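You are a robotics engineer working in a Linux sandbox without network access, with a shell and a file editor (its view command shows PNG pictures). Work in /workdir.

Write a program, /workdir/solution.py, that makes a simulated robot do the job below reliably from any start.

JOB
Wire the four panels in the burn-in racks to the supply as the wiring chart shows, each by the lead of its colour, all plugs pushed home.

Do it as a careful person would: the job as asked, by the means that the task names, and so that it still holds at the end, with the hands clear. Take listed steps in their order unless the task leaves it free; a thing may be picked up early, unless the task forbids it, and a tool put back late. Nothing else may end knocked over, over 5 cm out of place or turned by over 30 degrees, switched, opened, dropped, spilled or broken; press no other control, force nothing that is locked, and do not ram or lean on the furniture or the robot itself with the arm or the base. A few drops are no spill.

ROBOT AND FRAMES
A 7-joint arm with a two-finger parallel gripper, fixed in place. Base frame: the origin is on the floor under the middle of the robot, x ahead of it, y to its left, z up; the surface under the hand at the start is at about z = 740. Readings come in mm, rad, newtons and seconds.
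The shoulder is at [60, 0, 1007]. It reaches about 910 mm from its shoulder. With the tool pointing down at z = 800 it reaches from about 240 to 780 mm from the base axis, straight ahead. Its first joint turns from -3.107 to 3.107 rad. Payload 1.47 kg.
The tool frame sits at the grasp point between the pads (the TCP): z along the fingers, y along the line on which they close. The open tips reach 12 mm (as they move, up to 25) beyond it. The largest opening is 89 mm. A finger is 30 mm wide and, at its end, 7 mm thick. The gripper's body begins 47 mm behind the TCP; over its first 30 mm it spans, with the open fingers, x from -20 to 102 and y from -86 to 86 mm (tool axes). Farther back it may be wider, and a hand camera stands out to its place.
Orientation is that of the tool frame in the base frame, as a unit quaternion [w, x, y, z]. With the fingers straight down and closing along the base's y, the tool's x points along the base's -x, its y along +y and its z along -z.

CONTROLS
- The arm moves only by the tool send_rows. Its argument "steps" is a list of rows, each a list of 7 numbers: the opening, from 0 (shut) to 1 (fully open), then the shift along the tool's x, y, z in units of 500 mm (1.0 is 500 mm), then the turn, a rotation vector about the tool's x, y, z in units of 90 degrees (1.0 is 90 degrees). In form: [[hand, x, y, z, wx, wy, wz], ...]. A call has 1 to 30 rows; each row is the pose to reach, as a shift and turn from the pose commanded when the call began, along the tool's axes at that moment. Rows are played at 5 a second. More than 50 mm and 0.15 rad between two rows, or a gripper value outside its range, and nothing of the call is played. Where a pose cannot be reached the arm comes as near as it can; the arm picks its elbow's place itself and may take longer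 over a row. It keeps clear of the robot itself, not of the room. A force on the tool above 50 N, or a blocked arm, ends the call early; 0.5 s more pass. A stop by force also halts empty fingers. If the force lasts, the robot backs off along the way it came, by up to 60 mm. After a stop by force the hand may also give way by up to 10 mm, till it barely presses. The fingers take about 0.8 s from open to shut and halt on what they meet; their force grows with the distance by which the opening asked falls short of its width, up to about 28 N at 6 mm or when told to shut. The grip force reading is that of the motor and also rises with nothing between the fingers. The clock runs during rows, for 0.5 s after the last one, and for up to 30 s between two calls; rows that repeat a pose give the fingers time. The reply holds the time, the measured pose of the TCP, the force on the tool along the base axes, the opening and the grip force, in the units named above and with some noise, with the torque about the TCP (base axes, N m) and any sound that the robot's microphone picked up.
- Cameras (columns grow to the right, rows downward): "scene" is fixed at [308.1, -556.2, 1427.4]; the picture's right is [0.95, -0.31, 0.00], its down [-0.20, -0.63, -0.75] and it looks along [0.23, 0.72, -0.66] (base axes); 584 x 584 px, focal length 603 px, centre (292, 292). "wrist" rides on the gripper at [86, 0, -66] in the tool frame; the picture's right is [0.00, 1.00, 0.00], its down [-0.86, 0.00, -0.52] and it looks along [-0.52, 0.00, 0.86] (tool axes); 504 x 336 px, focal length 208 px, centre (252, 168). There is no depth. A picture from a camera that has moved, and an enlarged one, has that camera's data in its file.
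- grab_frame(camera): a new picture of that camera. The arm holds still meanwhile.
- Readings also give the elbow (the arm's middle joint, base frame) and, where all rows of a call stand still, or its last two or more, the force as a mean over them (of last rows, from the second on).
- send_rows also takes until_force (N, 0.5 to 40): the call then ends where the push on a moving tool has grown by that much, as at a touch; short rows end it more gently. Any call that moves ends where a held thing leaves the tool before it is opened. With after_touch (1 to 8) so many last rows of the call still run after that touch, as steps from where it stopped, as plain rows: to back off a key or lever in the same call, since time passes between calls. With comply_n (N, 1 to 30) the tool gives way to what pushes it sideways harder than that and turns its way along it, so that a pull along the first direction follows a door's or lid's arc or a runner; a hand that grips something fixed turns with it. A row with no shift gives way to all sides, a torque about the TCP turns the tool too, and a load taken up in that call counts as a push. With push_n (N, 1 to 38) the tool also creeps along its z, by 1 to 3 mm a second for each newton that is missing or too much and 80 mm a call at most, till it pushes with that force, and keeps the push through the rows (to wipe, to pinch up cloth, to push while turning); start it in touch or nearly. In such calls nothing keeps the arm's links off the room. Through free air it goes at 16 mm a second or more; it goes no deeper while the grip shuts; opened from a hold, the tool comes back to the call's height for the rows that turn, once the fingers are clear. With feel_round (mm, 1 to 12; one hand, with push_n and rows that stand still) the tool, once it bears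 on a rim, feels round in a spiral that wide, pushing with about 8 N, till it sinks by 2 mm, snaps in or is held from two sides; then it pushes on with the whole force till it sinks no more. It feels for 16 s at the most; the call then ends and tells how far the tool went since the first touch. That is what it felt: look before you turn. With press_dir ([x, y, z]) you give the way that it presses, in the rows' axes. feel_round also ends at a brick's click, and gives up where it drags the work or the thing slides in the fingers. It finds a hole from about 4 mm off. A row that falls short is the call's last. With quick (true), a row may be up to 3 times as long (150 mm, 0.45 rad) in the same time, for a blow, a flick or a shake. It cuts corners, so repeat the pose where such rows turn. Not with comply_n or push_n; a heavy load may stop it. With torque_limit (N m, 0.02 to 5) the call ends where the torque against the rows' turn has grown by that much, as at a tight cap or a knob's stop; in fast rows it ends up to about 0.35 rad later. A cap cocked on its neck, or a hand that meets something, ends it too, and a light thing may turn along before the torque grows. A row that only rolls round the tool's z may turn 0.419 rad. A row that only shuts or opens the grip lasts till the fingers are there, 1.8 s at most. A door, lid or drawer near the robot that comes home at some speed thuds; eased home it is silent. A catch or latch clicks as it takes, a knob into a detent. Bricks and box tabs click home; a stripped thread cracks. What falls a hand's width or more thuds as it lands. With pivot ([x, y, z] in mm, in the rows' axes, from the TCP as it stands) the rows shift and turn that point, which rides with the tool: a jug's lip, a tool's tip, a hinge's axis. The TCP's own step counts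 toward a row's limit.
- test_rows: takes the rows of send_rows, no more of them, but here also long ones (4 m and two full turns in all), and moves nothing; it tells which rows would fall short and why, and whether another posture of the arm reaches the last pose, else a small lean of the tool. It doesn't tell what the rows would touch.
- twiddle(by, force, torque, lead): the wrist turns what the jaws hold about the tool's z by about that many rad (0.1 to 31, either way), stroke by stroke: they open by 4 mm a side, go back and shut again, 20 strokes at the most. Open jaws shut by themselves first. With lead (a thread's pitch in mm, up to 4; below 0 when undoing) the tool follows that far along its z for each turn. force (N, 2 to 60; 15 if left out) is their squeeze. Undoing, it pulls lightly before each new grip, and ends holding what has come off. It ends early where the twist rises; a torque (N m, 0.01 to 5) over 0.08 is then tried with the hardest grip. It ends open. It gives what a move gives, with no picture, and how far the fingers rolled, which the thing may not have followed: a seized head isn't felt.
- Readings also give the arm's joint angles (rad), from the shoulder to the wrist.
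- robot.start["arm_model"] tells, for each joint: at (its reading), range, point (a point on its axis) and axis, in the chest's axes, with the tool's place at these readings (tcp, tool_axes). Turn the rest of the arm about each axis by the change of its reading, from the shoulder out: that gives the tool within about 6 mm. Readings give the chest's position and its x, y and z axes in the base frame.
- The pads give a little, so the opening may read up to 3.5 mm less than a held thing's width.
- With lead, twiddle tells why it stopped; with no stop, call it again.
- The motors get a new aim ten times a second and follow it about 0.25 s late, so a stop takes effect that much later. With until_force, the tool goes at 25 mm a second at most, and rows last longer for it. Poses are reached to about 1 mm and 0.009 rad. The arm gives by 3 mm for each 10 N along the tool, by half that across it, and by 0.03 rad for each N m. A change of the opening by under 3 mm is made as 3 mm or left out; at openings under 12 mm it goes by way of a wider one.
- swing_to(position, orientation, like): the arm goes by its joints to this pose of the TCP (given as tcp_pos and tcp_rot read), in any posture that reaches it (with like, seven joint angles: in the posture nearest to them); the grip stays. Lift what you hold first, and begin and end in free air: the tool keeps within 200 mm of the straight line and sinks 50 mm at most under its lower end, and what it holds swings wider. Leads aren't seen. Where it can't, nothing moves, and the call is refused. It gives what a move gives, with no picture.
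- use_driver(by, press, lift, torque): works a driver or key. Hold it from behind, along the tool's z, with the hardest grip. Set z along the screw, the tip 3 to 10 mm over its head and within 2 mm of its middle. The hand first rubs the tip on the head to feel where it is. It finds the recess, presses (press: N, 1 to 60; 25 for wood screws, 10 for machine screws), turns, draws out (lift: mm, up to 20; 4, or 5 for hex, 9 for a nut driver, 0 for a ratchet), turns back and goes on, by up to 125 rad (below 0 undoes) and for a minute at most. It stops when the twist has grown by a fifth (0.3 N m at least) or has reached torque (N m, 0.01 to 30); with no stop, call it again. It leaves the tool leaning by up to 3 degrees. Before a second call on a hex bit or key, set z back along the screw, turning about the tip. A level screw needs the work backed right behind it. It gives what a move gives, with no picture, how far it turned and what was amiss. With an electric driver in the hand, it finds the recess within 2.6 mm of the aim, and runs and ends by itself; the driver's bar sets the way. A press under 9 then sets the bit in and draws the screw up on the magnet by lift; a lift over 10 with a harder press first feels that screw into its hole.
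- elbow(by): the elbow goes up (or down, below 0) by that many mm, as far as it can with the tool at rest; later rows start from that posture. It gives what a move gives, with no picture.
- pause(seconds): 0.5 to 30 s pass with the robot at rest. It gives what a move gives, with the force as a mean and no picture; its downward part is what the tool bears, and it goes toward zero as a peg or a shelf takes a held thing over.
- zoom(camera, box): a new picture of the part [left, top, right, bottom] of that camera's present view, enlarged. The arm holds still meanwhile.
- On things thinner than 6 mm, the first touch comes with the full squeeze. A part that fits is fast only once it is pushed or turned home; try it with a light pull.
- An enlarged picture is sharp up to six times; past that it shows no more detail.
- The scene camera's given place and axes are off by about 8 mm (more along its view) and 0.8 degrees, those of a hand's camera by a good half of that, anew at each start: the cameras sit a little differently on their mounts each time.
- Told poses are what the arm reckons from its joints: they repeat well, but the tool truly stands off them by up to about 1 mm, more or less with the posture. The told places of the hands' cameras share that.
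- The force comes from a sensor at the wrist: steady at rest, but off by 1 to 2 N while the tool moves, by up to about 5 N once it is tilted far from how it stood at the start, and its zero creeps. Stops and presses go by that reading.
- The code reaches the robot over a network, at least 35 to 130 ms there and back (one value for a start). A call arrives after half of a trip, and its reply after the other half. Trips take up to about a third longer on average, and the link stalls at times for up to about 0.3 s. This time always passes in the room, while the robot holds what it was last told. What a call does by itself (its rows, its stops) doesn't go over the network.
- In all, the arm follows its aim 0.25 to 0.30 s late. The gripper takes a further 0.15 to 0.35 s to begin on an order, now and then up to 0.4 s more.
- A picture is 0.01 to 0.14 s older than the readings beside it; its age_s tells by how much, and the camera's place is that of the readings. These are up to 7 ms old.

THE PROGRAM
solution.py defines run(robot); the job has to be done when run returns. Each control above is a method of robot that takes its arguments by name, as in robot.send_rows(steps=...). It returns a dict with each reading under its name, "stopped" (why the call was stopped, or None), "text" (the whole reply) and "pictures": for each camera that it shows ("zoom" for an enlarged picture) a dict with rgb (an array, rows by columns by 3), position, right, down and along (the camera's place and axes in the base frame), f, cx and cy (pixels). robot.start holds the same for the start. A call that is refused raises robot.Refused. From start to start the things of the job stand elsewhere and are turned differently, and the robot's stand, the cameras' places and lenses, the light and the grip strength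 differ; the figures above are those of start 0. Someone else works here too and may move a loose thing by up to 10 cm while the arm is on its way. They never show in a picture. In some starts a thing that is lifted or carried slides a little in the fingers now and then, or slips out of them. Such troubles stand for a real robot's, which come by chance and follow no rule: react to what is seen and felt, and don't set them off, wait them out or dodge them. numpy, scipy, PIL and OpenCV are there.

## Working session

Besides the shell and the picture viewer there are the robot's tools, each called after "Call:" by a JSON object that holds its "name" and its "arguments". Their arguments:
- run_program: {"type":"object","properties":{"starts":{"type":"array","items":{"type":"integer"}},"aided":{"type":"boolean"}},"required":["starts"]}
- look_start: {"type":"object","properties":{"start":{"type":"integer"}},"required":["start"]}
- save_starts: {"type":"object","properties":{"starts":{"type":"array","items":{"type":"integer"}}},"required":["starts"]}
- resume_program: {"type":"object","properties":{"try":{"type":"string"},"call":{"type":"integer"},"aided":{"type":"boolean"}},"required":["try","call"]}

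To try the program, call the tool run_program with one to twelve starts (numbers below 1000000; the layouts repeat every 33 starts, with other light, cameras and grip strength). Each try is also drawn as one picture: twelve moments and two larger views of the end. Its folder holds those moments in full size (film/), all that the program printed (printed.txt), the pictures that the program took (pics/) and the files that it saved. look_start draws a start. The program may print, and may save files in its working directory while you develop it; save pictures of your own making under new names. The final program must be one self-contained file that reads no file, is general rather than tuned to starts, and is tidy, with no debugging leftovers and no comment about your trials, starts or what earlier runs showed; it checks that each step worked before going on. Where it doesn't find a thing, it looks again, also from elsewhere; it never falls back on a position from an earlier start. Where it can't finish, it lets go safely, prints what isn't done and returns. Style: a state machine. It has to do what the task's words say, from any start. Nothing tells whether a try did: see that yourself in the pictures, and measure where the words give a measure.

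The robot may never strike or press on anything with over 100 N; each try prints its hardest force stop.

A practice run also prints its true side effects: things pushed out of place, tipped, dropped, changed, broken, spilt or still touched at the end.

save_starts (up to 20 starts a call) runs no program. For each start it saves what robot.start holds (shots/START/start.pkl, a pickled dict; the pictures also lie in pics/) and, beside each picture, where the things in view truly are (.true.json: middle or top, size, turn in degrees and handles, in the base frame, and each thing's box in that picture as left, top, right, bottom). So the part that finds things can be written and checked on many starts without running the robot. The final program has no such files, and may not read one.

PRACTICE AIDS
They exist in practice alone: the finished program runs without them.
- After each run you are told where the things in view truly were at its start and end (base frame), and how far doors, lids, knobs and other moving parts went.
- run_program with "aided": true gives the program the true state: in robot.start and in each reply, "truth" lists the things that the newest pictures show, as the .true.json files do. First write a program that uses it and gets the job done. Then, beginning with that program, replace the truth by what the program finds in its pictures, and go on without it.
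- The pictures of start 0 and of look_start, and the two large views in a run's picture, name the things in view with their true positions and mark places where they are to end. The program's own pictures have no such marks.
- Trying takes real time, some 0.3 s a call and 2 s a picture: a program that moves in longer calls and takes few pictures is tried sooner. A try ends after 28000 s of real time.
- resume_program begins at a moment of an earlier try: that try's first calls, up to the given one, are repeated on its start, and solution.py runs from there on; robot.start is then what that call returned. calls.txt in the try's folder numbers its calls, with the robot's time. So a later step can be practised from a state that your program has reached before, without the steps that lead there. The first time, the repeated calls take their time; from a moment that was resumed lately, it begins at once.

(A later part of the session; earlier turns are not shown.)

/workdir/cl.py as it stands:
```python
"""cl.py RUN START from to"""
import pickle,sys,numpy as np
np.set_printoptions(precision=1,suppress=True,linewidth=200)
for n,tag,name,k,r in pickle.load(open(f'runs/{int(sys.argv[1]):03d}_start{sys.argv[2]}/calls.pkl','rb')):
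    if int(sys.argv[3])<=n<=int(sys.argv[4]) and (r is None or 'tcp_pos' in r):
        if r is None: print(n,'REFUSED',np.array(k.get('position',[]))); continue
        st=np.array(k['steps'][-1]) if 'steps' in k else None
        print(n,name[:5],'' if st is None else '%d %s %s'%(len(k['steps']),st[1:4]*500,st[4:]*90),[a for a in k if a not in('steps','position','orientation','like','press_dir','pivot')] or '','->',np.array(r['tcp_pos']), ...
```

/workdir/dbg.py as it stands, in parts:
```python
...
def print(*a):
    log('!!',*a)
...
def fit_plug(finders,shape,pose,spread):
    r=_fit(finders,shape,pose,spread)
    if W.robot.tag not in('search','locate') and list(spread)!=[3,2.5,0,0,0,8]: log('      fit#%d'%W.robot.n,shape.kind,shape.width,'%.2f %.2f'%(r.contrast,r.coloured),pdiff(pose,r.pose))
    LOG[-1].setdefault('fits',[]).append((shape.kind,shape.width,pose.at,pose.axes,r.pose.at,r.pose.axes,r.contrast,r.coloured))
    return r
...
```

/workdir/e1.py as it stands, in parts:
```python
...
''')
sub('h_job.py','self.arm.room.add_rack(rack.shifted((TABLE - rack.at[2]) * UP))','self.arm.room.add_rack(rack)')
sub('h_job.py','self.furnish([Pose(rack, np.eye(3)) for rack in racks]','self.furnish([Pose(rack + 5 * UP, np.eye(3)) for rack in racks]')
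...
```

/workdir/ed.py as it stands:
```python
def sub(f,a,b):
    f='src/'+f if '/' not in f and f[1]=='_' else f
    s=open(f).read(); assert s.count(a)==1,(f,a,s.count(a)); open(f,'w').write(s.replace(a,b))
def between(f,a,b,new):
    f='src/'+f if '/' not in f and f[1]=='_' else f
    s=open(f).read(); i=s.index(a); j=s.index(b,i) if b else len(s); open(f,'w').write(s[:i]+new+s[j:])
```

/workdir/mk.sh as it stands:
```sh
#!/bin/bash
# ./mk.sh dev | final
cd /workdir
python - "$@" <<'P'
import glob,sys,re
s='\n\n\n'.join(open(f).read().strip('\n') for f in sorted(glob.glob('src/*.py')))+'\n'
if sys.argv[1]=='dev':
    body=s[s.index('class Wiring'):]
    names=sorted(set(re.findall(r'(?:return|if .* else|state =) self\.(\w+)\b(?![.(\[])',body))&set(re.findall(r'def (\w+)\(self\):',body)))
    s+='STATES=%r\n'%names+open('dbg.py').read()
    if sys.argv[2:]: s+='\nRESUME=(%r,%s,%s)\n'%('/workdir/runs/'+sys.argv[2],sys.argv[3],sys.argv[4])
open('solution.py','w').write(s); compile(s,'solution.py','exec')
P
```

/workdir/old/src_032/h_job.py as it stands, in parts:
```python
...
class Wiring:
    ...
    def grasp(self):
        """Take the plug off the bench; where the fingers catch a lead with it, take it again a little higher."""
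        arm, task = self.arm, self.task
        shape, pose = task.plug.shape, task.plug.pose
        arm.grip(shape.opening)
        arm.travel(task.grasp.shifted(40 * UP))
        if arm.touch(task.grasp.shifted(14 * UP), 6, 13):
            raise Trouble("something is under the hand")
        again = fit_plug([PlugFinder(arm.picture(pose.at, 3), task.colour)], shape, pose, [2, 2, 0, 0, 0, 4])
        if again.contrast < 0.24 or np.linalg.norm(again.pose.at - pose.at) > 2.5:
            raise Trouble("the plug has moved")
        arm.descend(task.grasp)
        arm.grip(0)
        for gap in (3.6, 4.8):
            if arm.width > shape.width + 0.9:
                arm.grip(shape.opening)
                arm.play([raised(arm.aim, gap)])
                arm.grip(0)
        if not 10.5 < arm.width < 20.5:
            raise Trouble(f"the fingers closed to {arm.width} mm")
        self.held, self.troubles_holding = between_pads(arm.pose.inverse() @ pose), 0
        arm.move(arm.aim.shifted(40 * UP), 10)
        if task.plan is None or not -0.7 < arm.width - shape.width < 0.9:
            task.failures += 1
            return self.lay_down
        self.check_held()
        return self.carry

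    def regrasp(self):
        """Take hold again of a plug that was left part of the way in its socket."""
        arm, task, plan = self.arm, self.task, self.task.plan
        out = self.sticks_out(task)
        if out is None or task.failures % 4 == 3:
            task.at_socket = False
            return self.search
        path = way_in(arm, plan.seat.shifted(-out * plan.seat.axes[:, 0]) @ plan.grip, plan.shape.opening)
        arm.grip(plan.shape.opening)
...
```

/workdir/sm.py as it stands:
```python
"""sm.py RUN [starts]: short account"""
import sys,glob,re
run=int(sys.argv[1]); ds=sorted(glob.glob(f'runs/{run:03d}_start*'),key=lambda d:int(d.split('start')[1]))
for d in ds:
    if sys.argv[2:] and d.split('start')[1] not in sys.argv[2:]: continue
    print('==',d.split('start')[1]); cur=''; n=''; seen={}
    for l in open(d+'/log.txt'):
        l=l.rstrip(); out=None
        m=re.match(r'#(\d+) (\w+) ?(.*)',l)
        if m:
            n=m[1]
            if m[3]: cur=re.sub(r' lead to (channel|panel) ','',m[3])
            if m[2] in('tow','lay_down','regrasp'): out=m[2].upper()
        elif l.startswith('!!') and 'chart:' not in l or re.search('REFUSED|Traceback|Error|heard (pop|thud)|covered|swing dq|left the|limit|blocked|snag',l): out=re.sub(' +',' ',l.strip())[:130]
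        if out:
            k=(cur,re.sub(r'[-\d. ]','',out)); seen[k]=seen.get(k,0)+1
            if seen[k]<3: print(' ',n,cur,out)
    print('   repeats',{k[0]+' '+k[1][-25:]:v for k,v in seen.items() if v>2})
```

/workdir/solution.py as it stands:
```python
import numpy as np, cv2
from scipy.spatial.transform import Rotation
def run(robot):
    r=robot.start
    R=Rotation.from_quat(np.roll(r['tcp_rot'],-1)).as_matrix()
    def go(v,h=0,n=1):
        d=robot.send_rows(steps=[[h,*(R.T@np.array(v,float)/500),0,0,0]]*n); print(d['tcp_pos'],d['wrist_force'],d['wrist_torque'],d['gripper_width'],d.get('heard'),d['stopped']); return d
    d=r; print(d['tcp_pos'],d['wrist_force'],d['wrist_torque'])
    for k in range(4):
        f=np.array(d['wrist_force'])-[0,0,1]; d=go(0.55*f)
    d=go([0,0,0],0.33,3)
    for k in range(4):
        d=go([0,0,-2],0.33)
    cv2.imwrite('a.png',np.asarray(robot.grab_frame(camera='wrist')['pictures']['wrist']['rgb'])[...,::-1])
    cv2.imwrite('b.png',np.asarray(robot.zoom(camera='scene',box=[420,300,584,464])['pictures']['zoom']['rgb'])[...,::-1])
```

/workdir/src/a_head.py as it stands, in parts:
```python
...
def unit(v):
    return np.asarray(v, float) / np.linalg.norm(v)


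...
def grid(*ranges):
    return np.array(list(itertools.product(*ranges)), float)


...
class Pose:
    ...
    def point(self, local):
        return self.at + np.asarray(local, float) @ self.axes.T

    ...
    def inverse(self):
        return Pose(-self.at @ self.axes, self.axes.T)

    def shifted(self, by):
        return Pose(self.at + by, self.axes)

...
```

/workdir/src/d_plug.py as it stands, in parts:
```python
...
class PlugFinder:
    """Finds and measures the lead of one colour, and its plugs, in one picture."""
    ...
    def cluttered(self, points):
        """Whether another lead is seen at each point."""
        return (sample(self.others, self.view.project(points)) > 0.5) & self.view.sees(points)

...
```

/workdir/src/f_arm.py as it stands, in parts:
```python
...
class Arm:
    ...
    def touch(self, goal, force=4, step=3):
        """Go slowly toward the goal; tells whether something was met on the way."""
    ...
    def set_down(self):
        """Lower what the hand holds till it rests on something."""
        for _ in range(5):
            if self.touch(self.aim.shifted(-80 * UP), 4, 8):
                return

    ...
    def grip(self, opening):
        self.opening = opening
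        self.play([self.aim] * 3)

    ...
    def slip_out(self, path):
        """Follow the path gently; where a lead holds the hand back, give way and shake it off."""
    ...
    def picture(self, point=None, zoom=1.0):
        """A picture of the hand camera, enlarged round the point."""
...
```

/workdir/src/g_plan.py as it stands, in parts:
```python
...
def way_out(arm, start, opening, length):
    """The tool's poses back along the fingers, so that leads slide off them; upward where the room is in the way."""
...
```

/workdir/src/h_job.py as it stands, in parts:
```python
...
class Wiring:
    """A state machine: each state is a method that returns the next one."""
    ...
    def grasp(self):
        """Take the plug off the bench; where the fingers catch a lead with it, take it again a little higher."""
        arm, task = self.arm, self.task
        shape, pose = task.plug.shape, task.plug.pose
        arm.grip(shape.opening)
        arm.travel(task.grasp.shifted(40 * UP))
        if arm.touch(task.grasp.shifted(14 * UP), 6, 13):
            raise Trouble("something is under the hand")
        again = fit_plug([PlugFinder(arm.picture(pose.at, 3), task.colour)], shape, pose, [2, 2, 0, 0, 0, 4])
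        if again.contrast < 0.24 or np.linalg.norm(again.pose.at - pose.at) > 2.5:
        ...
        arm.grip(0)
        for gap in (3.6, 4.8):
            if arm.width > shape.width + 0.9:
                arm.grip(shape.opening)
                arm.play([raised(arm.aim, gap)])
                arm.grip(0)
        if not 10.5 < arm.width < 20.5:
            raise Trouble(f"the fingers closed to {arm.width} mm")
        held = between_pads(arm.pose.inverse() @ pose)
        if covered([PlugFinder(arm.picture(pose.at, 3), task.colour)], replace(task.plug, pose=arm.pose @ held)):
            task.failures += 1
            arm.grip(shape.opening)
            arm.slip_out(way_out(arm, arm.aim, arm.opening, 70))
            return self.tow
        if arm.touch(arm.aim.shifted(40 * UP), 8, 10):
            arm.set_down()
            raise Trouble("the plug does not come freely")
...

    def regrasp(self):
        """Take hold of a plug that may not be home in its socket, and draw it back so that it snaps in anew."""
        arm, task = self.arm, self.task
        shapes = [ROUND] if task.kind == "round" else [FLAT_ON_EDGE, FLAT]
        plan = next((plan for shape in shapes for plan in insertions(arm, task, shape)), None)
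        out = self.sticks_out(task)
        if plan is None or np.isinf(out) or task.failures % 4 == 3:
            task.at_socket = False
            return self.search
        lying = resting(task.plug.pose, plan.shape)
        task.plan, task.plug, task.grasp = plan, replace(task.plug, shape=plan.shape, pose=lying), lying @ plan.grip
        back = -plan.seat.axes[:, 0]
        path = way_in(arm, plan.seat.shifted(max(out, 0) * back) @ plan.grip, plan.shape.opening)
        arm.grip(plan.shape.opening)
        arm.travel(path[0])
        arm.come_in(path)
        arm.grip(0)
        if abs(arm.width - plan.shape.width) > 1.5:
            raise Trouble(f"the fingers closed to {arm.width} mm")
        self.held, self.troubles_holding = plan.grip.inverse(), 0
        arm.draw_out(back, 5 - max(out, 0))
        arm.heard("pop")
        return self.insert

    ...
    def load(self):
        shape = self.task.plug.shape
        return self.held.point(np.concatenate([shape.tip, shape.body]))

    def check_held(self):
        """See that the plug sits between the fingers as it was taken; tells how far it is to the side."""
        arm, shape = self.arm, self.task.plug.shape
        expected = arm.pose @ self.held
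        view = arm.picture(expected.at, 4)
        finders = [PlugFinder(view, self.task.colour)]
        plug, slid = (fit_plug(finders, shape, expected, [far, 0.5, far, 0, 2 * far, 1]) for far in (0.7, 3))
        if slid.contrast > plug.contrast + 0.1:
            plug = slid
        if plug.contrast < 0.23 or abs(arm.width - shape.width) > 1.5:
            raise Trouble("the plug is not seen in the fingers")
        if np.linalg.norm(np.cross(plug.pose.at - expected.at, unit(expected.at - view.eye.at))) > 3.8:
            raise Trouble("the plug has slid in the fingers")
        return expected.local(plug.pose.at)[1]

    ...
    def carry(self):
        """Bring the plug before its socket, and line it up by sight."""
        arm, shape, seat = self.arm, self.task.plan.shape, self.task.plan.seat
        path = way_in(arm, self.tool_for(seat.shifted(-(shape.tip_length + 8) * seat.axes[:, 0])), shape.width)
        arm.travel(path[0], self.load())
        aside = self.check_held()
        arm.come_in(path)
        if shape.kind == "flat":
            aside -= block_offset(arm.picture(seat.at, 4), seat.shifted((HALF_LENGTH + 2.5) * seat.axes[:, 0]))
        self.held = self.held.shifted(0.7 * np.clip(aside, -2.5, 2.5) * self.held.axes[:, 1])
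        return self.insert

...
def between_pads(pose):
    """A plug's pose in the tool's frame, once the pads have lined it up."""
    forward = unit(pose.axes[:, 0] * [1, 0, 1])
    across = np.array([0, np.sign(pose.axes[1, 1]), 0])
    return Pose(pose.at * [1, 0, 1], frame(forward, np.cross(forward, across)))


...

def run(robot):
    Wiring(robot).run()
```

```bash
cd /workdir; cat > e2.py <<'E'
from ed import *
between('h_job.py','        held = between_pads(arm.pose','    def regrasp','''        self.held, self.troubles_holding = between_pads(arm.pose.inverse() @ pose), 0
        snagged = arm.touch(arm.aim.shifted(40 * UP), 8, 10) and arm.width > 10
        finder = self.look_at_held()
        if snagged or trapped(finder, shape, arm.pose @ self.held):
            arm.set_down()
            self.held, task.failures = None, task.failures + 1
            arm.grip(shape.opening)
            arm.slip_out(way_out(arm, arm.aim, arm.opening, 70))
            return self.tow
        if task.plan is None or not -0.7 < arm.width - shape.width < 0.9:
            task.failures += 1
            return self.lay_down
        self.check_held(finder)
        return self.carry

''')
between('h_job.py','    def check_held(self):','        if slid.contrast','''    def look_at_held(self):
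        return PlugFinder(self.arm.picture(self.arm.pose.point(self.held.at), 4), self.task.colour)

    def check_held(self, finder):
        """See that the plug sits between the fingers as it was taken; tells how far it is to the side."""
        arm, shape = self.arm, self.task.plug.shape
        expected = arm.pose @ self.held
        plug, slid = (fit_plug([finder], shape, expected, [far, 0.5, far, 0, 2 * far, 1]) for far in (0.7, 3))
''')
sub('h_job.py','unit(expected.at - view.eye.at)','unit(expected.at - finder.view.eye.at)')
sub('h_job.py','aside = self.check_held()','aside = self.check_held(self.look_at_held())')
sub('h_job.py','''def run(robot):''','''def trapped(finder, shape, pose):
    """Whether another lead lies on the held plug, between the fingers."""
    top = grid(np.arange(-11, 11), np.linspace(-1, 1, 9) * (shape.width / 2 - 1.5), [shape.half_height])
    return finder.cluttered(pose.point(top)).sum() > 7


def run(robot):''')
sub('h_job.py','''"""Take the plug off the bench; where the fingers catch a lead with it, take it again a little higher."""''','''"""Take the plug off the bench, and no other lead with it: grip higher, or else tow the plug away from that lead."""''')
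E
python e2.py; ./mk.sh dev
cat > hook_reseat.py <<'E'

# flags every plug once, to practise the re-seating
_so2=Wiring.sticks_out
def sticks_out(s,task):
    r=_so2(s,task)
    return max(r,3.6) if s.robot.tag=='inspect' and not any(t.reseated for t in s.tasks) and all(t.done for t in s.tasks) else r
Wiring.sticks_out=sticks_out
E
cat hook_reseat.py >> solution.py; awk 'length>125' src/*.py
```

```text
    propped = max((fit_plug(finders, shape, on_its_nose(plug.pose, pitch), [1.2, 0.8, 1.5, 5, 4, 2]) for pitch in (0, 12, 24)),
            reply = self.note(self.robot.swing_to(position=pose.at.tolist(), orientation=turned.tolist(), like=joints.tolist()))
        return self.room.headroom(pose, hand_points(FULL_OPENING), self.room.leads) > 10 and self.chain.solve(pose) is not None
                arm.go_to_one_of(camera_on(spot - [90, 0, 0], far, 0, tilt) for far in (400, 350) for tilt in (25, 10, 40, -5))
                plug = identify([PlugFinder(self.arm.picture(pose.at, 5), ends[0].colour)], pose, [task.kind for task in ends])
        arm.go_to_one_of(arm.aim.shifted(side * found.axes[:, 1] + rise * UP) for rise in (0, 40) for side in (90, -90, 60, -60))
```

Call:
{"name": "run_program", "arguments": {"starts": [45,46,68,2,3,4], "aided": true}}

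```text
start 45: the program ran to its end; ended at 1576 s after 1100 calls; force stops 1, the hardest at 50 N; side effects: burn red lead a is still touched; picture: runs/037_start45/film.png
truly, at the start (base frame, mm): red test lead middle [426.0, 78.0, 742.0]; flat red plug middle [463.0, -180.0, 746.0], turned -98.0 degrees; round red plug middle [389.0, 337.0, 746.0], turned 10.0 degrees; yellow test lead middle [523.0, -2.0, 743.0]; flat yellow plug middle [582.0, 251.0, 746.0], turned -88.0 degrees; round yellow plug middle [467.0, -257.0, 746.0], turned -9.0 degrees; blue test lead middle [527.0, -32.0, 742.0]; flat blue plug middle [529.0, -291.0, 746.0], turned -94.0 degrees; round blue plug middle [522.0, 228.0, 746.0], turned 3.0 degrees; white test lead middle [546.0, 187.0, 743.0]; flat white plug middle [523.0, 445.0, 746.0], turned -88.0 degrees; round white plug middle [553.0, -72.0, 746.0], turned -13.0 degrees
truly, at the end (base frame, mm): red test lead middle [514.0, -151.0, 831.0]; flat red plug middle [502.0, -263.0, 900.0], turned 144.0 degrees; round red plug middle [642.0, 7.0, 780.0], turned -93.0 degrees; yellow test lead middle [604.0, 245.0, 775.0]; flat yellow plug middle [685.0, 435.0, 790.0], turned -89.0 degrees; round yellow plug middle [642.0, 57.0, 780.0], turned 92.0 degrees; blue test lead middle [627.0, -45.0, 782.0]; flat blue plug middle [685.0, -254.0, 790.0], turned 90.0 degrees; round blue plug middle [641.0, 105.0, 779.0], turned -71.0 degrees; white test lead middle [614.0, 273.0, 776.0]; flat white plug middle [686.0, 353.0, 789.0], turned -90.0 degrees; round white plug middle [642.0, 150.0, 780.0], turned 93.0 degrees; terminal block middle [513.0, -568.0, 764.0], turned -90.0 degrees; striped relay middle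 [565.0, -566.0, 764.0], turned -90.0 degrees; heat sink middle [617.0, -570.0, 775.0], turned -90.0 degrees; pink kitting pad middle [565.0, -618.0, 749.0], turned -90.0 degrees
done 7 fails [0, 0, 0, 0, 1, 3, 2, 7] calls 1100 clock 1576.1 cpu 71

start 46: the program ran to its end; ended at 1632 s after 1104 calls; force stops 0; side effects: none; picture: runs/037_start46/film.png
truly, at the start (base frame, mm): red test lead middle [455.0, 160.0, 742.0]; flat red plug middle [454.0, -100.0, 746.0], turned -104.0 degrees; round red plug middle [423.0, 415.0, 746.0], turned 35.0 degrees; yellow test lead middle [494.0, 229.0, 743.0]; flat yellow plug middle [458.0, 485.0, 746.0], turned -91.0 degrees; round yellow plug middle [594.0, -2.0, 746.0], turned 18.0 degrees; blue test lead middle [494.0, 99.0, 743.0]; flat blue plug middle [493.0, -160.0, 746.0], turned -145.0 degrees; round blue plug middle [446.0, 353.0, 746.0], turned 4.0 degrees; white test lead middle [546.0, 29.0, 742.0]; flat white plug middle [567.0, 289.0, 746.0], turned -117.0 degrees; round white plug middle [523.0, -233.0, 746.0], turned -6.0 degrees
truly, at the end (base frame, mm): red test lead middle [559.0, -85.0, 764.0]; flat red plug middle [623.0, -171.0, 778.0], turned 108.0 degrees; round red plug middle [642.0, 57.0, 780.0], turned -103.0 degrees; yellow test lead middle [626.0, 299.0, 782.0]; flat yellow plug middle [685.0, 486.0, 789.0], turned 90.0 degrees; round yellow plug middle [642.0, 106.0, 780.0], turned 92.0 degrees; blue test lead middle [636.0, -47.0, 773.0]; flat blue plug middle [685.0, -206.0, 789.0], turned -90.0 degrees; round blue plug middle [642.0, 153.0, 780.0], turned -84.0 degrees; white test lead middle [629.0, 248.0, 790.0]; flat white plug middle [685.0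, 403.0, 789.0], turned -91.0 degrees; round white plug middle [642.0, 202.0, 780.0], turned 91.0 degrees
done 7 fails [0, 0, 0, 0, 0, 6, 1, 3] calls 1100 clock 1632.1 cpu 73

start 68: the program ran to its end; ended at 1579 s after 1100 calls; force stops 0; side effects: none; picture: runs/037_start68/film.png
truly, at the start (base frame, mm): red test lead middle [439.0, 38.0, 742.0]; flat red plug middle [447.0, -223.0, 746.0], turned -104.0 degrees; round red plug middle [430.0, 300.0, 746.0], turned 4.0 degrees; yellow test lead middle [474.0, 180.0, 742.0]; flat yellow plug middle [462.0, 439.0, 746.0], turned -102.0 degrees; round yellow plug middle [497.0, -79.0, 746.0], turned 5.0 degrees; blue test lead middle [538.0, 97.0, 743.0]; flat blue plug middle [518.0, -155.0, 746.0], turned -82.0 degrees; round blue plug middle [542.0, 344.0, 746.0], turned 12.0 degrees; white test lead middle [554.0, 182.0, 742.0]; flat white plug middle [550.0, 443.0, 746.0], turned -103.0 degrees; round white plug middle [559.0, -80.0, 746.0], turned 3.0 degrees
truly, at the end (base frame, mm): red test lead middle [512.0, -126.0, 753.0]; flat red plug middle [473.0, -272.0, 750.0], turned -165.0 degrees; yellow test lead middle [621.0, 250.0, 774.0]; blue test lead middle [630.0, -79.0, 776.0]; flat blue plug middle [685.0, -257.0, 789.0], turned 90.0 degrees; round blue plug middle [642.0, 103.0, 780.0], turned -87.0 degrees; white test lead middle [598.0, 211.0, 767.0]; round white plug middle [642.0, 151.0, 780.0], turned 93.0 degrees; terminal block middle [513.0, -568.0, 764.0], turned -90.0 degrees; striped relay middle [565.0, -566.0, 764.0], turned -90.0 degrees; heat sink middle [617.0, -570.0, 775.0], turned -90.0 degrees; pink kitting pad middle [565.0, -618.0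, 749.0], turned -90.0 degrees; heat sink middle [617.0, -622.0, 775.0], turned -90.0 degrees
done 7 fails [0, 0, 0, 0, 0, 0, 6, 6] calls 1100 clock 1579.3 cpu 78

start 2: the program ran to its end; ended at 1613 s after 1103 calls; force stops 0; side effects: burn red lead a is still touched; burn red lead is still touched; burn blue lead is still touched; picture: runs/037_start2/film.png
truly, at the start (base frame, mm): red test lead middle [439.0, 38.0, 742.0]; flat red plug middle [447.0, -223.0, 746.0], turned -104.0 degrees; round red plug middle [430.0, 300.0, 746.0], turned 4.0 degrees; yellow test lead middle [474.0, 180.0, 742.0]; flat yellow plug middle [462.0, 439.0, 746.0], turned -102.0 degrees; round yellow plug middle [497.0, -79.0, 746.0], turned 5.0 degrees; blue test lead middle [538.0, 97.0, 743.0]; flat blue plug middle [518.0, -155.0, 746.0], turned -82.0 degrees; round blue plug middle [542.0, 344.0, 746.0], turned 12.0 degrees; white test lead middle [554.0, 182.0, 742.0]; flat white plug middle [550.0, 443.0, 746.0], turned -103.0 degrees; round white plug middle [559.0, -80.0, 746.0], turned 3.0 degrees; terminal block middle [513.0, -568.0, 764.0], turned -90.0 degrees
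truly, at the end (base frame, mm): red test lead middle [579.0, -90.0, 769.0]; flat red plug middle [687.0, -175.0, 803.0], turned 90.0 degrees; round red plug middle [639.0, 8.0, 779.0], turned -61.0 degrees; yellow test lead middle [635.0, 250.0, 771.0]; flat yellow plug middle [685.0, 435.0, 789.0], turned 90.0 degrees; round yellow plug middle [641.0, 56.0, 780.0], turned -31.0 degrees; blue test lead middle [613.0, -62.0, 782.0]; flat blue plug middle [686.0, -256.0, 790.0], turned -90.0 degrees; round blue plug middle [642.0, 104.0, 780.0], turned 90.0 degrees; white test lead middle [599.0, 210.0, 767.0]; flat white plug middle [685.0, 353.0, 790.0], turned 90.0 degrees; round white plug middle [642.0, 151.0, 781.0], turned 75.0 degrees; wiring chart middle [887.0, 80.0, 908.0], turned -93.0 degrees
done 7 fails [0, 3, 0, 0, 0, 1, 9, 2] calls 1100 clock 1612.6 cpu 77

start 3: the program ran to its end; ended at 1605 s after 1077 calls; force stops 1, the hardest at 50 N; side effects: none; picture: runs/037_start3/film.png
truly, at the start (base frame, mm): red test lead middle [438.0, 209.0, 742.0]; flat red plug middle [437.0, -52.0, 746.0], turned -94.0 degrees; round red plug middle [439.0, 471.0, 746.0], turned 3.0 degrees; yellow test lead middle [447.0, 118.0, 743.0]; flat yellow plug middle [395.0, 370.0, 746.0], turned -75.0 degrees; round yellow plug middle [466.0, -143.0, 746.0], turned 5.0 degrees; blue test lead middle [550.0, 79.0, 742.0]; flat blue plug middle [522.0, -180.0, 746.0], turned -113.0 degrees; round blue plug middle [578.0, 339.0, 746.0], turned -35.0 degrees; white test lead middle [568.0, 326.0, 742.0]; flat white plug middle [515.0, 581.0, 746.0], turned -95.0 degrees; round white plug middle [622.0, 69.0, 746.0], turned 14.0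 degrees
truly, at the end (base frame, mm): red test lead middle [605.0, 49.0, 767.0]; flat red plug middle [685.0, -75.0, 789.0], turned 90.0 degrees; round red plug middle [642.0, 108.0, 780.0], turned -94.0 degrees; yellow test lead middle [607.0, 343.0, 782.0]; flat yellow plug middle [685.0, 535.0, 789.0], turned 91.0 degrees; round yellow plug middle [642.0, 156.0, 780.0], turned 96.0 degrees; blue test lead middle [599.0, 17.0, 770.0]; flat blue plug middle [685.0, -157.0, 789.0], turned 90.0 degrees; round blue plug middle [642.0, 204.0, 780.0], turned -75.0 degrees; white test lead middle [588.0, 361.0, 768.0]; flat white plug middle [685.0, 453.0, 789.0], turned -90.0 degrees; round white plug middle [642.0, 252.0, 780.0], turned -90.0 degrees
done 8 fails [0, 0, 1, 0, 0, 9, 0, 1] calls 1076 clock 1604.5 cpu 69

start 4: the program ran to its end; ended at 1545 s after 1100 calls; force stops 1, the hardest at 50 N; side effects: none; picture: runs/037_start4/film.png
truly, at the start (base frame, mm): red test lead middle [494.0, -10.0, 743.0]; flat red plug middle [543.0, -266.0, 746.0], turned 102.0 degrees; round red plug middle [454.0, 247.0, 746.0], turned 0.0 degrees; yellow test lead middle [479.0, 66.0, 742.0]; flat yellow plug middle [494.0, 326.0, 746.0], turned -115.0 degrees; round yellow plug middle [471.0, -195.0, 746.0], turned -1.0 degrees; blue test lead middle [520.0, 163.0, 744.0]; flat blue plug middle [550.0, -95.0, 747.0], turned 12.0 degrees; round blue plug middle [517.0, 425.0, 746.0], turned -179.0 degrees; white test lead middle [575.0, 216.0, 742.0]; flat white plug middle [565.0, 476.0, 746.0], turned -116.0 degrees; round white plug middle [585.0, -46.0, 746.0], turned 4.0 degrees
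truly, at the end (base frame, mm): red test lead middle [552.0, -4.0, 762.0]; flat red plug middle [647.0, -121.0, 781.0], turned 67.0 degrees; round red plug middle [642.0, 58.0, 780.0], turned -90.0 degrees; yellow test lead middle [605.0, 284.0, 792.0]; flat yellow plug middle [685.0, 483.0, 790.0], turned 90.0 degrees; round yellow plug middle [642.0, 106.0, 780.0], turned 95.0 degrees; blue test lead middle [601.0, -29.0, 776.0]; flat blue plug middle [685.0, -207.0, 789.0], turned 90.0 degrees; round blue plug middle [642.0, 154.0, 780.0], turned 90.0 degrees; white test lead middle [537.0, 186.0, 772.0]; flat white plug middle [579.0, 224.0, 760.0], turned 75.0 degrees; round white plug middle [642.0, 202.0, 780.0], turned 90.0 degrees
done 6 fails [0, 0, 0, 0, 1, 10, 0, 4] calls 1100 clock 1545.0 cpu 81
```

```bash
cd /workdir; python sm.py 37 2>&1 | grep -v "may not be home" | cut -c1-170
```

```text
== 2
  346 redC LAY_DOWN
  419 yellow3 REGRASP
  419 yellow3 #428 heard pop [0.2, -1.0, 0.7]
  438 blue2 REGRASP
  438 blue2 #450 heard pop [0.6, -0.7, 0.6]
  460 white1 REGRASP
  460 white1 #472 heard pop [0.7, -0.3, 0.8]
  482 red4 REGRASP
  482 red4 #495 heard pop [0.4, -0.6, 0.5]
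  505 yellowA REGRASP
  505 yellowA #521 heard pop [0.2, 1.2, 1.4]
  537 whiteB REGRASP
  537 whiteB !! regrasp: the fingers closed to 13.7 mm
  553 blueD REGRASP
  553 blueD #557 swing dq [ 0.4 0. -0.4 -0. -0. -0. 0. ] [-0.5 0. -0. 2.8 -0.1 -0.7 0.1]
  553 blueD !! regrasp: the fingers closed to 14.1 mm
  570 whiteB REGRASP
  570 whiteB #587 heard pop [0.2, 1.3, 1.4]
  611 blueD REGRASP
  611 blueD !! regrasp: the fingers closed to 16.0 mm
  680 blueD TOW
  680 blueD #698 heard pop stopped in row 4: the force on the tool changed by as much as was asked; the commanded pose now lies on the row's l
  680 blueD !! tow: the lead does not come freely
  741 blueD TOW
  816 blueD LAY_DOWN
  816 blueD #817 REFUSED swing_to it found no way there; nothing moved [ 557.8 -140.3 950.1] [-1.1 -0.2 0.7 2.3 -2.8 -0.5 2.7] [-0.4 -0.1 0.2 
  816 blueD #818 REFUSED swing_to it found no way there; nothing moved [533.1 -77.5 916.8] [-2.2 -1.3 1.3 2.1 -1.7 -1. 3.1] [ 0.1 0.2 -0. 2. -
  816 blueD !! lay_down: the hand does not get to its goal
  823 blueD LAY_DOWN
  823 blueD #825 heard pop [1.2, -1.1, -1.2]
  870 blue2 TOW
  903 blue2 !! grasp: something is under the fingers
  919 blue2 TOW
  1068 redC REGRASP
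  1068 redC !! regrasp: the fingers closed to 16.0 mm
  1084 redC REGRASP
  1084 redC #1100 heard pop [0.0, 1.6, 1.4]
  1084 redC !! CAP
   repeats {'blueD REGRASP': 4, 'blueD rasp:thefingersclosedtomm': 3, 'blueD TOW': 4, 'blueD aythere;nothingmoved[][][': 3}
== 3
  0  !! survey: the chart or some sockets could not be made out
  155 white1 TOW
  409 redC LAY_DOWN
  466 redC #491 swing dq [ 0.3 0. -0.3 -0. -0. -0. 0. ] [-0. 0. -0.8 2.5 -1.8 0.1 1.2]
  466 redC #492 swing dq [ 0.5 -0. -0.5 0. -0. -0. 0. ] [-0.2 0. -0.5 2.7 -0.3 0.2 -0.3]
  502 yellow3 REGRASP
  502 yellow3 #512 heard pop [-0.2, -0.6, 0.5]
  522 blue2 REGRASP
  522 blue2 #534 heard pop [0.1, -0.4, 0.7]
  544 white1 REGRASP
  544 white1 #556 heard pop [0.0, -0.3, 0.4]
  566 red4 REGRASP
  566 red4 #578 heard pop [0.3, -0.5, 0.3]
  588 yellowA REGRASP
  588 yellowA #604 heard pop [0.2, -0.5, 0.4]
  620 whiteB REGRASP
  636 whiteB #664 heard None stopped in row 1: the arm was blocked (hand on something outside); the commanded pose is now the measured one [-0.
  636 whiteB !! insert: the plug did not snap in; it stayed -1.6 mm short
  675 whiteB #679 heard pop [0.5, -0.7, 0.5]
  683 whiteB LAY_DOWN
  709 blueD REGRASP
  709 blueD #732 heard pop [0.1, -0.6, 0.5]
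  772 whiteB TOW
  807 whiteB #821 heard None stopped in row 1: the force on the tool passed its limit at 50 N (the readings are from after the stop); the comma
  822 whiteB TOW
  981 whiteB #981 REFUSED swing_to it found no way there; nothing moved [ 434.4 293. 1003.6] [ 0.6 1.2 0.1 0.8 0.3 2. -2.7] [0.7 1.4 3. 0.4 2.9
  1003 redC REGRASP
  1003 redC #1027 heard pop [-0.4, -0.3, 0.4]
   repeats {'redC #swingdq[][]': 4, 'whiteB TOW': 5}
== 4
  235 whiteB !! grasp: the plug has moved
  307 whiteB LAY_DOWN
  324 whiteB TOW
  419 redC LAY_DOWN
  455 redC LAY_DOWN
  476 redC TOW
  543 redC #564 swing dq [-0.3 -0. 0.3 0. 0. 0. -0. ] [-0.2 0. -0.4 2.6 -1.3 -0.6 1.1]
  543 redC #565 swing dq [-0.7 0. 0.7 0. 0. -0. -0. ] [ 0.2 -0. -0.7 2.5 -2.1 -0.4 1.8]
  576 yellow3 REGRASP
  576 yellow3 #589 heard pop [1.0, -0.6, 0.0]
  599 blue2 REGRASP
  599 blue2 #611 heard pop [0.7, -0.1, 0.0]
  621 white1 REGRASP
  621 white1 #633 heard pop [0.6, -0.4, -0.1]
  643 red4 REGRASP
  643 red4 #655 heard pop [0.5, -0.1, -0.4]
  665 yellowA REGRASP
  665 yellowA !! regrasp: the fingers closed to 14.0 mm
  681 blueD REGRASP
  681 blueD #697 heard pop [0.1, -0.3, 0.4]
  698 blueD #706 heard snap stopped in row 1: the force on the tool passed its limit at 50 N (the readings are from after the stop); the comma
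  710 yellowA REGRASP
  710 yellowA #727 heard pop [0.3, -0.1, -0.3]
  743 whiteB REGRASP
  777 whiteB TOW
  777 whiteB !! tow: no free piece of the lead is in sight
  784 redC REGRASP
  823 redC TOW
  823 redC #840 heard pop stopped in row 9: the force on the tool changed by as much as was asked; the commanded pose now lies on the row's l
  823 redC !! tow: the lead does not come freely
  884 whiteB !! tow: the lead does not come freely
  929 whiteB !! tow: no free piece of the lead is in sight
  1057 whiteB #1075 heard pop [0.1, -0.7, -0.9]
  1079 whiteB !! CAP
   repeats {'whiteB TOW': 8, 'redC #swingdq[][]': 4, 'whiteB eepieceoftheleadisinsight': 5}
== 45
  274 blueD !! locate: what lies there does not look like a plug
  373 redC #394 swing dq [-0.5 -0. 0.5 -0. -0. 0. 0. ] [ 0.4 0. -0.9 2.4 -2. -0.4 1.8]
  412 yellow3 REGRASP
  412 yellow3 #424 heard pop [0.7, 0.2, -0.2]
  434 blue2 REGRASP
  434 blue2 #446 heard pop [0.6, 0.1, -0.4]
  456 white1 REGRASP
  456 white1 #468 heard pop [0.9, -0.1, -0.2]
  478 red4 REGRASP
  478 red4 #491 heard pop [0.7, -0.2, -0.2]
  501 yellowA REGRASP
  501 yellowA !! regrasp: the fingers closed to 16.1 mm
  517 blueD REGRASP
  517 blueD #521 swing dq [ 0.4 0. -0.4 0. -0. -0. 0. ] [-0.5 0. -0. 2.8 -0.1 -0.7 0.1]
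  517 blueD !! regrasp: the fingers closed to 13.6 mm
  534 yellowA REGRASP
  534 yellowA #551 heard pop [0.6, -0.3, 0.0]
  552 yellowA #563 heard snap stopped in row 1: the force on the tool passed its limit at 50 N (the readings are from after the stop); the comma
  567 whiteB REGRASP
  583 whiteB !! insert: the plug did not snap in; it stayed 6.4 mm short
  611 whiteB #615 heard pop [0.1, -0.7, -0.3]
  619 whiteB LAY_DOWN
  628 whiteB #630 heard thud [0.4, -0.3, 0.0]
  644 blueD REGRASP
  644 blueD #656 heard pop [0.2, 0.8, -0.5]
  685 whiteB !! grasp: the fingers closed to 2.4 mm
  699 redC REGRASP
  699 redC !! regrasp: something is in the way to the socket
  741 whiteB TOW
  822 redC REGRASP
  850 redC !! insert: the plug did not snap in; it stayed 8.2 mm short
  875 redC #878 heard pop [-0.2, 0.2, -0.1]
  883 redC LAY_DOWN
  920 redC TOW
  966 redC LAY_DOWN
  1004 redC TOW
  1098 redC !! CAP
   repeats {'redC LAY_DOWN': 3}
== 46
  249 whiteB TOW
  283 whiteB TOW
  402 redC LAY_DOWN
  456 redC #487 swing dq [ 0.4 0. -0.4 -0. -0. 0. 0. ] [-0.7 0. 0. 2.4 1.5 0.9 -2.2]
  489 yellow3 REGRASP
  489 yellow3 #502 heard pop [0.9, 0.3, 0.6]
  512 blue2 REGRASP
  512 blue2 #524 heard pop [1.1, 0.1, 0.5]
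  534 white1 REGRASP
  534 white1 #546 heard pop [0.9, 0.3, 0.6]
  556 red4 REGRASP
  556 red4 #568 heard pop [0.6, -0.1, 0.8]
  578 yellowA REGRASP
  578 yellowA #594 heard pop [0.1, -1.0, 1.4]
  609 whiteB REGRASP
  643 whiteB !! tow: the lead does not come freely
  662 blueD REGRASP
  662 blueD #677 heard pop [0.2, -0.5, 3.2]
  713 whiteB #730 heard pop [0.5, 0.2, 0.8]
  828 redC REGRASP
  828 redC #840 swing dq [ 0.4 0. -0.4 -0. -0. 0. -0. ] [-0.7 0. 0. 2.4 1.5 0.9 -2.2]
  855 redC !! insert: the plug did not snap in; it stayed 7.0 mm short
  881 redC #884 heard pop [-0.9, -1.5, 1.6]
  894 redC LAY_DOWN
  894 redC #895 heard pop [-1.1, -0.5, 1.2]
  894 redC #895 REFUSED swing_to it found no way there; nothing moved [699. 47.4 936. ] [-0.8 0.7 1. 1.5 2.3 -0.6 0.4] [-0.5 0.4 0.6 2. 1. 0.
  894 redC #896 REFUSED swing_to it found no way there; nothing moved [551.7 72.7 842. ] [-0.9 1. 1.4 1.5 2.2 -0.6 -0.2] [-0.2 0.3 0.3 2.1 0.
  936 blue2 REGRASP
  936 blue2 #947 heard pop [0.0, 0.2, 0.9]
  985 blueD LAY_DOWN
  1071 redC TOW
  1092 redC !! CAP
   repeats {'whiteB TOW': 5, 'redC aythere;nothingmoved[][][': 4}
== 68
  343 redC LAY_DOWN
  398 redC #419 swing dq [-0.4 -0. 0.4 0. 0. 0. -0. ] [ 0.3 0. -0.9 2.4 -2. -0.4 1.8]
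  422 yellow3 REGRASP
  422 yellow3 #432 heard pop [-0.3, 1.2, 0.7]
  442 blue2 REGRASP
  442 blue2 #454 heard pop [0.6, -0.1, 0.7]
  464 white1 REGRASP
  464 white1 #476 heard pop [0.2, 0.1, 0.8]
  487 red4 REGRASP
  487 red4 #500 heard pop [0.0, -0.1, 0.4]
  510 yellowA REGRASP
  510 yellowA #525 heard pop [0.9, 0.3, 1.6]
  540 whiteB REGRASP
  540 whiteB #556 heard pop [-0.1, 0.3, 0.5]
  574 blueD REGRASP
  574 blueD #590 heard pop [-0.1, 0.4, 0.5]
  611 redC REGRASP
  611 redC #615 swing dq [ 0.6 0. -0.5 -0. -0.1 -0. 0.1] [-0.5 0. -0. 2.2 -2.4 -0. 2.8]
  645 redC !! insert: the plug did not snap in; it stayed 6.8 mm short
  659 redC #662 heard pop [0.0, 0.7, 0.0]
  671 redC LAY_DOWN
  671 redC #672 heard pop [-0.9, 3.3, -3.2]
  775 blueD !! grasp: something is under the fingers
  791 blueD !! grasp: something is under the fingers
  807 blueD TOW
  807 blueD !! tow: the fingers missed the lead
  868 blueD TOW
  955 redC TOW
  1062 redC TOW
  1094 redC !! CAP
   repeats {'redC LAY_DOWN': 4, 'redC #heardpop[,,]': 3, 'blueD omethingisunderthefingers': 4}
```

```bash
cd /workdir; grep -A12 "#609 regrasp" runs/037_start46/log.txt; grep -A12 "#743 regrasp" runs/037_start4/log.txt;  grep -A8 "#784 regrasp" runs/037_start4/log.txt; echo; awk '/locate red lead to panel/{p=1} p' runs/037_start4/log.txt | grep -v "fit#" | head -32; for r in 031 032; do for d in runs/${r}_start*; do echo -n "$(awk '/locate red lead to panel/{p=1} p' $d/log.txt | grep -c 'lay_down')"; done; echo; done
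```

```text
#609 regrasp white lead to panel B
      fit#615 flat 15.0 0.55 0.47 [0.  0.1 0.1] [-1.   0.2  1.6]
      fit#615 flat 15.0 0.55 0.47 [ 3.6 -0.1  0.2] [-0.5  0.6  1.5]
      fit#615 flat 15.0 0.55 0.47 [ 7.5 -0.3  0.3] [-1.2  0.4  1.5]
   out white lead to panel B 0.3989920880793534 [685.0, 403.0, 790.0]
#615 search white lead to panel B
#643 tow white lead to panel B
   pinch [667.6 339.5 826.2] plug [685.  404.5 775.4]
   to [460.  279.5 768. ] [518.8 312.2 746. ]
   pinched 3.3 [667.4 339.3 826.6] 28.2
!! tow: the lead does not come freely
#659 recover 
#662 regrasp blue lead to panel D
#743 regrasp white lead to panel B
      fit#749 flat 15.0 0.51 0.93 [ 0.2 -0.1 -0.4] [-2.9 -1.   1.4]
      fit#749 flat 15.0 0.52 0.92 [ 4.1 -0.2 -0.2] [-1.   0.5  0.6]
      fit#749 flat 15.0 0.53 0.92 [ 7.8 -0.3 -0.2] [1.1 0.5 0.3]
   out white lead to panel B 0.2057510409699717 [685.0, 403.0, 789.0]
#749 search white lead to panel B
#777 tow white lead to panel B
!! tow: no free piece of the lead is in sight
#784 recover 
#784 regrasp red lead to panel C
      fit#787 flat 15.0 0.33 1.00 [ 0.4 -0.2 -0.1] [ 4.9 -2.4  0.7]
      fit#787 flat 15.0 0.33 1.00 [ 2.3 -0.7  1.3] [-6.8  1.1 -1.2]
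      fit#787 flat 15.0 0.34 1.00 [ 6.1 -0.7  1.2] [-9.7 -1.  -0.5]
#784 regrasp red lead to panel C
      fit#787 flat 15.0 0.33 1.00 [ 0.4 -0.2 -0.1] [ 4.9 -2.4  0.7]
      fit#787 flat 15.0 0.33 1.00 [ 2.3 -0.7  1.3] [-6.8  1.1 -1.2]
      fit#787 flat 15.0 0.34 1.00 [ 6.1 -0.7  1.2] [-9.7 -1.  -0.5]
      #793 swing dq [ 0.4  0.  -0.4 -0.  -0.   0.   0. ] [-0.7  0.   0.   2.4  1.5  0.9 -2.2]
      fit#795 flat 15.0 0.42 1.00 [ 0.5 -0.2 -0.7] [ 0.5 -0.5  0.8]
      fit#795 flat 15.0 0.42 1.00 [ 4.1 -0.5 -0.5] [ 0.5 -0.6  1. ]
      fit#795 flat 15.0 0.32 1.00 [-1.5 -0.1  0. ] [-0.5  1.8 -0.9]
   out red lead to panel C -0.06308737947904308 [685.0, -124.0, 789.0]

#391 locate red lead to panel C
   at [ 534.9 -213.5  750.2] yaw 102 ([534.0, -214.0, 746.0], -175.0) 12.0 tilt 55
#402 grasp 
      shut 15.0 tips 3.9
      shut 15.0 tips 3.9
      shut 14.7 tips 5.1
   width 14.7
#419 lay_down 
   lay [ 500.  -261.5  746. ] -103 3
#431 locate red lead to panel C
   at [ 504.3 -240.9  746. ] yaw 113 ([504.0, -242.0, 746.0], 23.0) 15.0 tilt None
#442 grasp 
      shut 15.0 tips 3.7
   width 15.0
#455 lay_down 
   lay [ 480.  -261.5  746. ] -107 3
#466 locate red lead to panel C
   at [ 483.5 -251.8  747.6] yaw -90 ([482.0, -251.0, 748.0], -170.0) 15.0 tilt 65
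#476 tow red lead to panel C
   pinch [ 500.9 -211.4  765.8] plug [ 483.5 -251.8  747.6]
   to [ 540.  -171.4  768. ] [ 515.2 -206.7  746. ]
   pinched 3.1 [ 501.  -211.2  765.8] 28.0
#495 search red lead to panel C
#501 locate red lead to panel C
   at [ 529.4 -212.7  747.6] yaw -77 ([528.0, -212.0, 748.0], -158.0) 15.0 tilt 65
#507 grasp 
      shut 15.0 tips 2.5
   width 15.0
#521 carry 
      block -0.2
#529 insert 
      press [0.1 0.3 0.5] [ 0.2  0.1 -0.2] ['snap']
001101020000
000010100001
```

```bash
cd /workdir; python cl.py 37 68 426 442; python cl.py 37 68 519 528;  python cl.py 37 46 588 597; grep -h "heard" runs/03*/log.txt | sed 's/.*heard //' | cut -d'[' -f1 | cut -c1-22 | sort | uniq -c; python - <<'E'
import pickle,glob,collections
c=collections.Counter()
for d in glob.glob('/workdir/runs/03*/calls.pkl'):
    for n,tag,name,k,r in pickle.load(open(d,'rb')):
        if r and r.get('heard'): c[str(r['heard'])]+=1
print(c)
E
```

```text
426 send_ 3 [0. 0. 0.] [0. 0. 0.]  -> [585.6  55.5 913.2] [-0.1  0.   0.7] 24.0  
427 swing   -> [625.    4.5 903.2] [ 0.  -0.2  0.7] 24.0  
428 swing   -> [633.9  55.7 899.4] [ 0.  -0.1  0.7] 24.0  
429 send_ 21 [  0.   0. 100.] [0. 0. 0.] ['until_force'] -> [633.6  55.5 800. ] [ 0.  -0.2  0.8] 24.0  
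430 send_ 3 [0. 0. 0.] [0. 0. 0.]  -> [633.5  56.1 800. ] [-1.1  1.7  0.7] 11.5  
431 send_ 1 [-5.  -0.7  0. ] [0. 0. 0.]  -> [631.9  56.  800. ] [7.3 2.  0.8] 11.5  
432 send_ 1 [-5.  -0.8  0. ] [0. 0. 0.]  -> [623.8  55.7 800.4] [-0.3  1.2  0.7] 11.5 pop 
433 send_ 1 [ 0.2  1.1 -0.5] [0. 0. 0.]  -> [623.9  56.1 800.1] [-0.2 -0.2  0.9] 11.5  
434 send_ 1 [2.  0.5 0.1] [0. 0. 0.]  -> [624.7  56.  799.9] [-2.4  1.   1.8] 11.5  
435 send_ 1 [ 2.   0.4 -0. ] [0. 0. 0.]  -> [626.1  55.9 800.1] [-4.2  1.1  2.6] 11.5  
436 send_ 1 [ 3.5 -0.5 -0.6] [0. 0. 0.]  -> [628.3  55.9 800.2] [-7.4  0.8  2.3] 11.5  
437 send_ 1 [ 3.5 -0.4 -0.5] [0. 0. 0.]  -> [629.8  55.9 800.4] [-12.4   0.2   4.8] 11.5  
438 send_ 1 [ 3.5 -0.2 -1.4] [0. 0. 0.]  -> [634.   56.2 800.2] [-8.9 -0.1  2.1] 11.5 snap 
439 send_ 1 [ 3.5 -0.  -0.5] [0. 0. 0.]  -> [634.1  56.2 800.3] [-16.7   0.4   4.3] 11.5  
440 send_ 1 [-7.8 -0.   2.7] [0. 0. 0.]  -> [633.8  56.2 799.9] [-2.3  1.   1. ] 11.5  
441 send_ 3 [0. 0. 0.] [0. 0. 0.]  -> [633.8  56.1 799.9] [ 0.  -0.2  0.7] 23.5  
442 send_ 18 [  0.   0. -90.] [0. 0. 0.] ['until_force'] -> [634.2  55.7 890.9] [ 0.1 -0.1  0.6] 23.5  
519 swing   -> [526.6 436.8 922.8] [0.1 0.2 0.7] 24.0  
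520 swing   -> [608.6 434.6 949.7] [0.  0.  0.5] 24.0  
521 swing   -> [608.3 434.6 880.4] [0.  0.1 0.6] 24.0  
522 send_ 21 [ -0.   0. 100.] [0. 0. 0.] ['until_force'] -> [665.9 434.4 799.1] [-0.1  0.1  0.8] 24.0  
523 send_ 3 [0. 0. 0.] [0. 0. 0.]  -> [665.2 435.2 798.9] [-0.2  1.5  0.5] 12.0  
524 send_ 1 [-2.8  0.5 -4.1] [0. 0. 0.]  -> [665.3 435.2 799. ] [ 3.6  3.6 -5.3] 12.0  
525 send_ 1 [-3.9  1.2 -3.4] [0. 0. 0.]  -> [669.1 435.9 812.1] [0.9 0.3 1.6] 12.0 pop 
526 send_ 1 [-3.8 -0.4 -1.4] [0. 0. 0.]  -> [669.3 436.1 811.8] [ 0.2 -0.1  0.3] 12.0  
527 send_ 1 [ 3.3 -1.   0.1] [0. 0. 0.]  -> [666.7 434.5 810. ] [0.3 0.  0.4] 12.0  
528 send_ 1 [1.8 0.1 1.2] [0. 0. 0.]  -> [666.  435.2 807.9] [0.1 0.  0.5] 12.0  
588 swing   -> [608.6 486.2 949.7] [-0.1 -1.2  1.7] 23.8  
589 swing   -> [608.8 486.9 880.2] [ 0.3 -0.7  1.2] 23.8  
590 send_ 21 [  0.  -0. 100.] [0. 0. 0.] ['until_force'] -> [666.2 486.7 799.3] [ 0.  -1.5  1.2] 23.8  
591 send_ 3 [0. 0. 0.] [0. 0. 0.]  -> [666. 486. 799.] [-0.2 -3.1  1.4] 11.9  
592 send_ 1 [-2.8 -0.6 -4.1] [0. 0. 0.]  -> [666.1 485.8 799.1] [ 3.9  0.6 -4.4] 11.9  
593 send_ 1 [-4.   0.7 -3.3] [0. 0. 0.]  -> [666.  486.2 800.6] [ 3.4 -0.3 -7.1] 11.9  
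594 send_ 1 [-3.8  0.4 -3.4] [0. 0. 0.]  -> [668.  486.2 812.2] [ 0.1 -1.   1.4] 11.9 pop 
595 send_ 1 [ 1.3 -0.9  1.2] [0. 0. 0.]  -> [668.  486.5 812.4] [-0.3 -1.3  1.1] 11.9  
596 send_ 1 [2.4 0.  0.8] [0. 0. 0.]  -> [666.4 486.2 810.2] [-0.2 -1.4  1.2] 11.9  
597 send_ 1 [1.5 0.2 1.4] [0. 0. 0.]  -> [666.5 486.3 807.7] [-0.1 -1.   1.5] 11.9  
      4 None stopped in row 1:
      2 None stopped in row 2:
      1 None stopped in row 4:
      1 None the force on the 
      1 None the held thing le
     52 pop  
      1 pop stopped in row 4: 
      1 pop stopped in row 9: 
      4 snap stopped in row 1:
      3 thud  
      2 thud the held thing le
Counter({'snap': 298, 'pop': 54, 'thud': 5})
```

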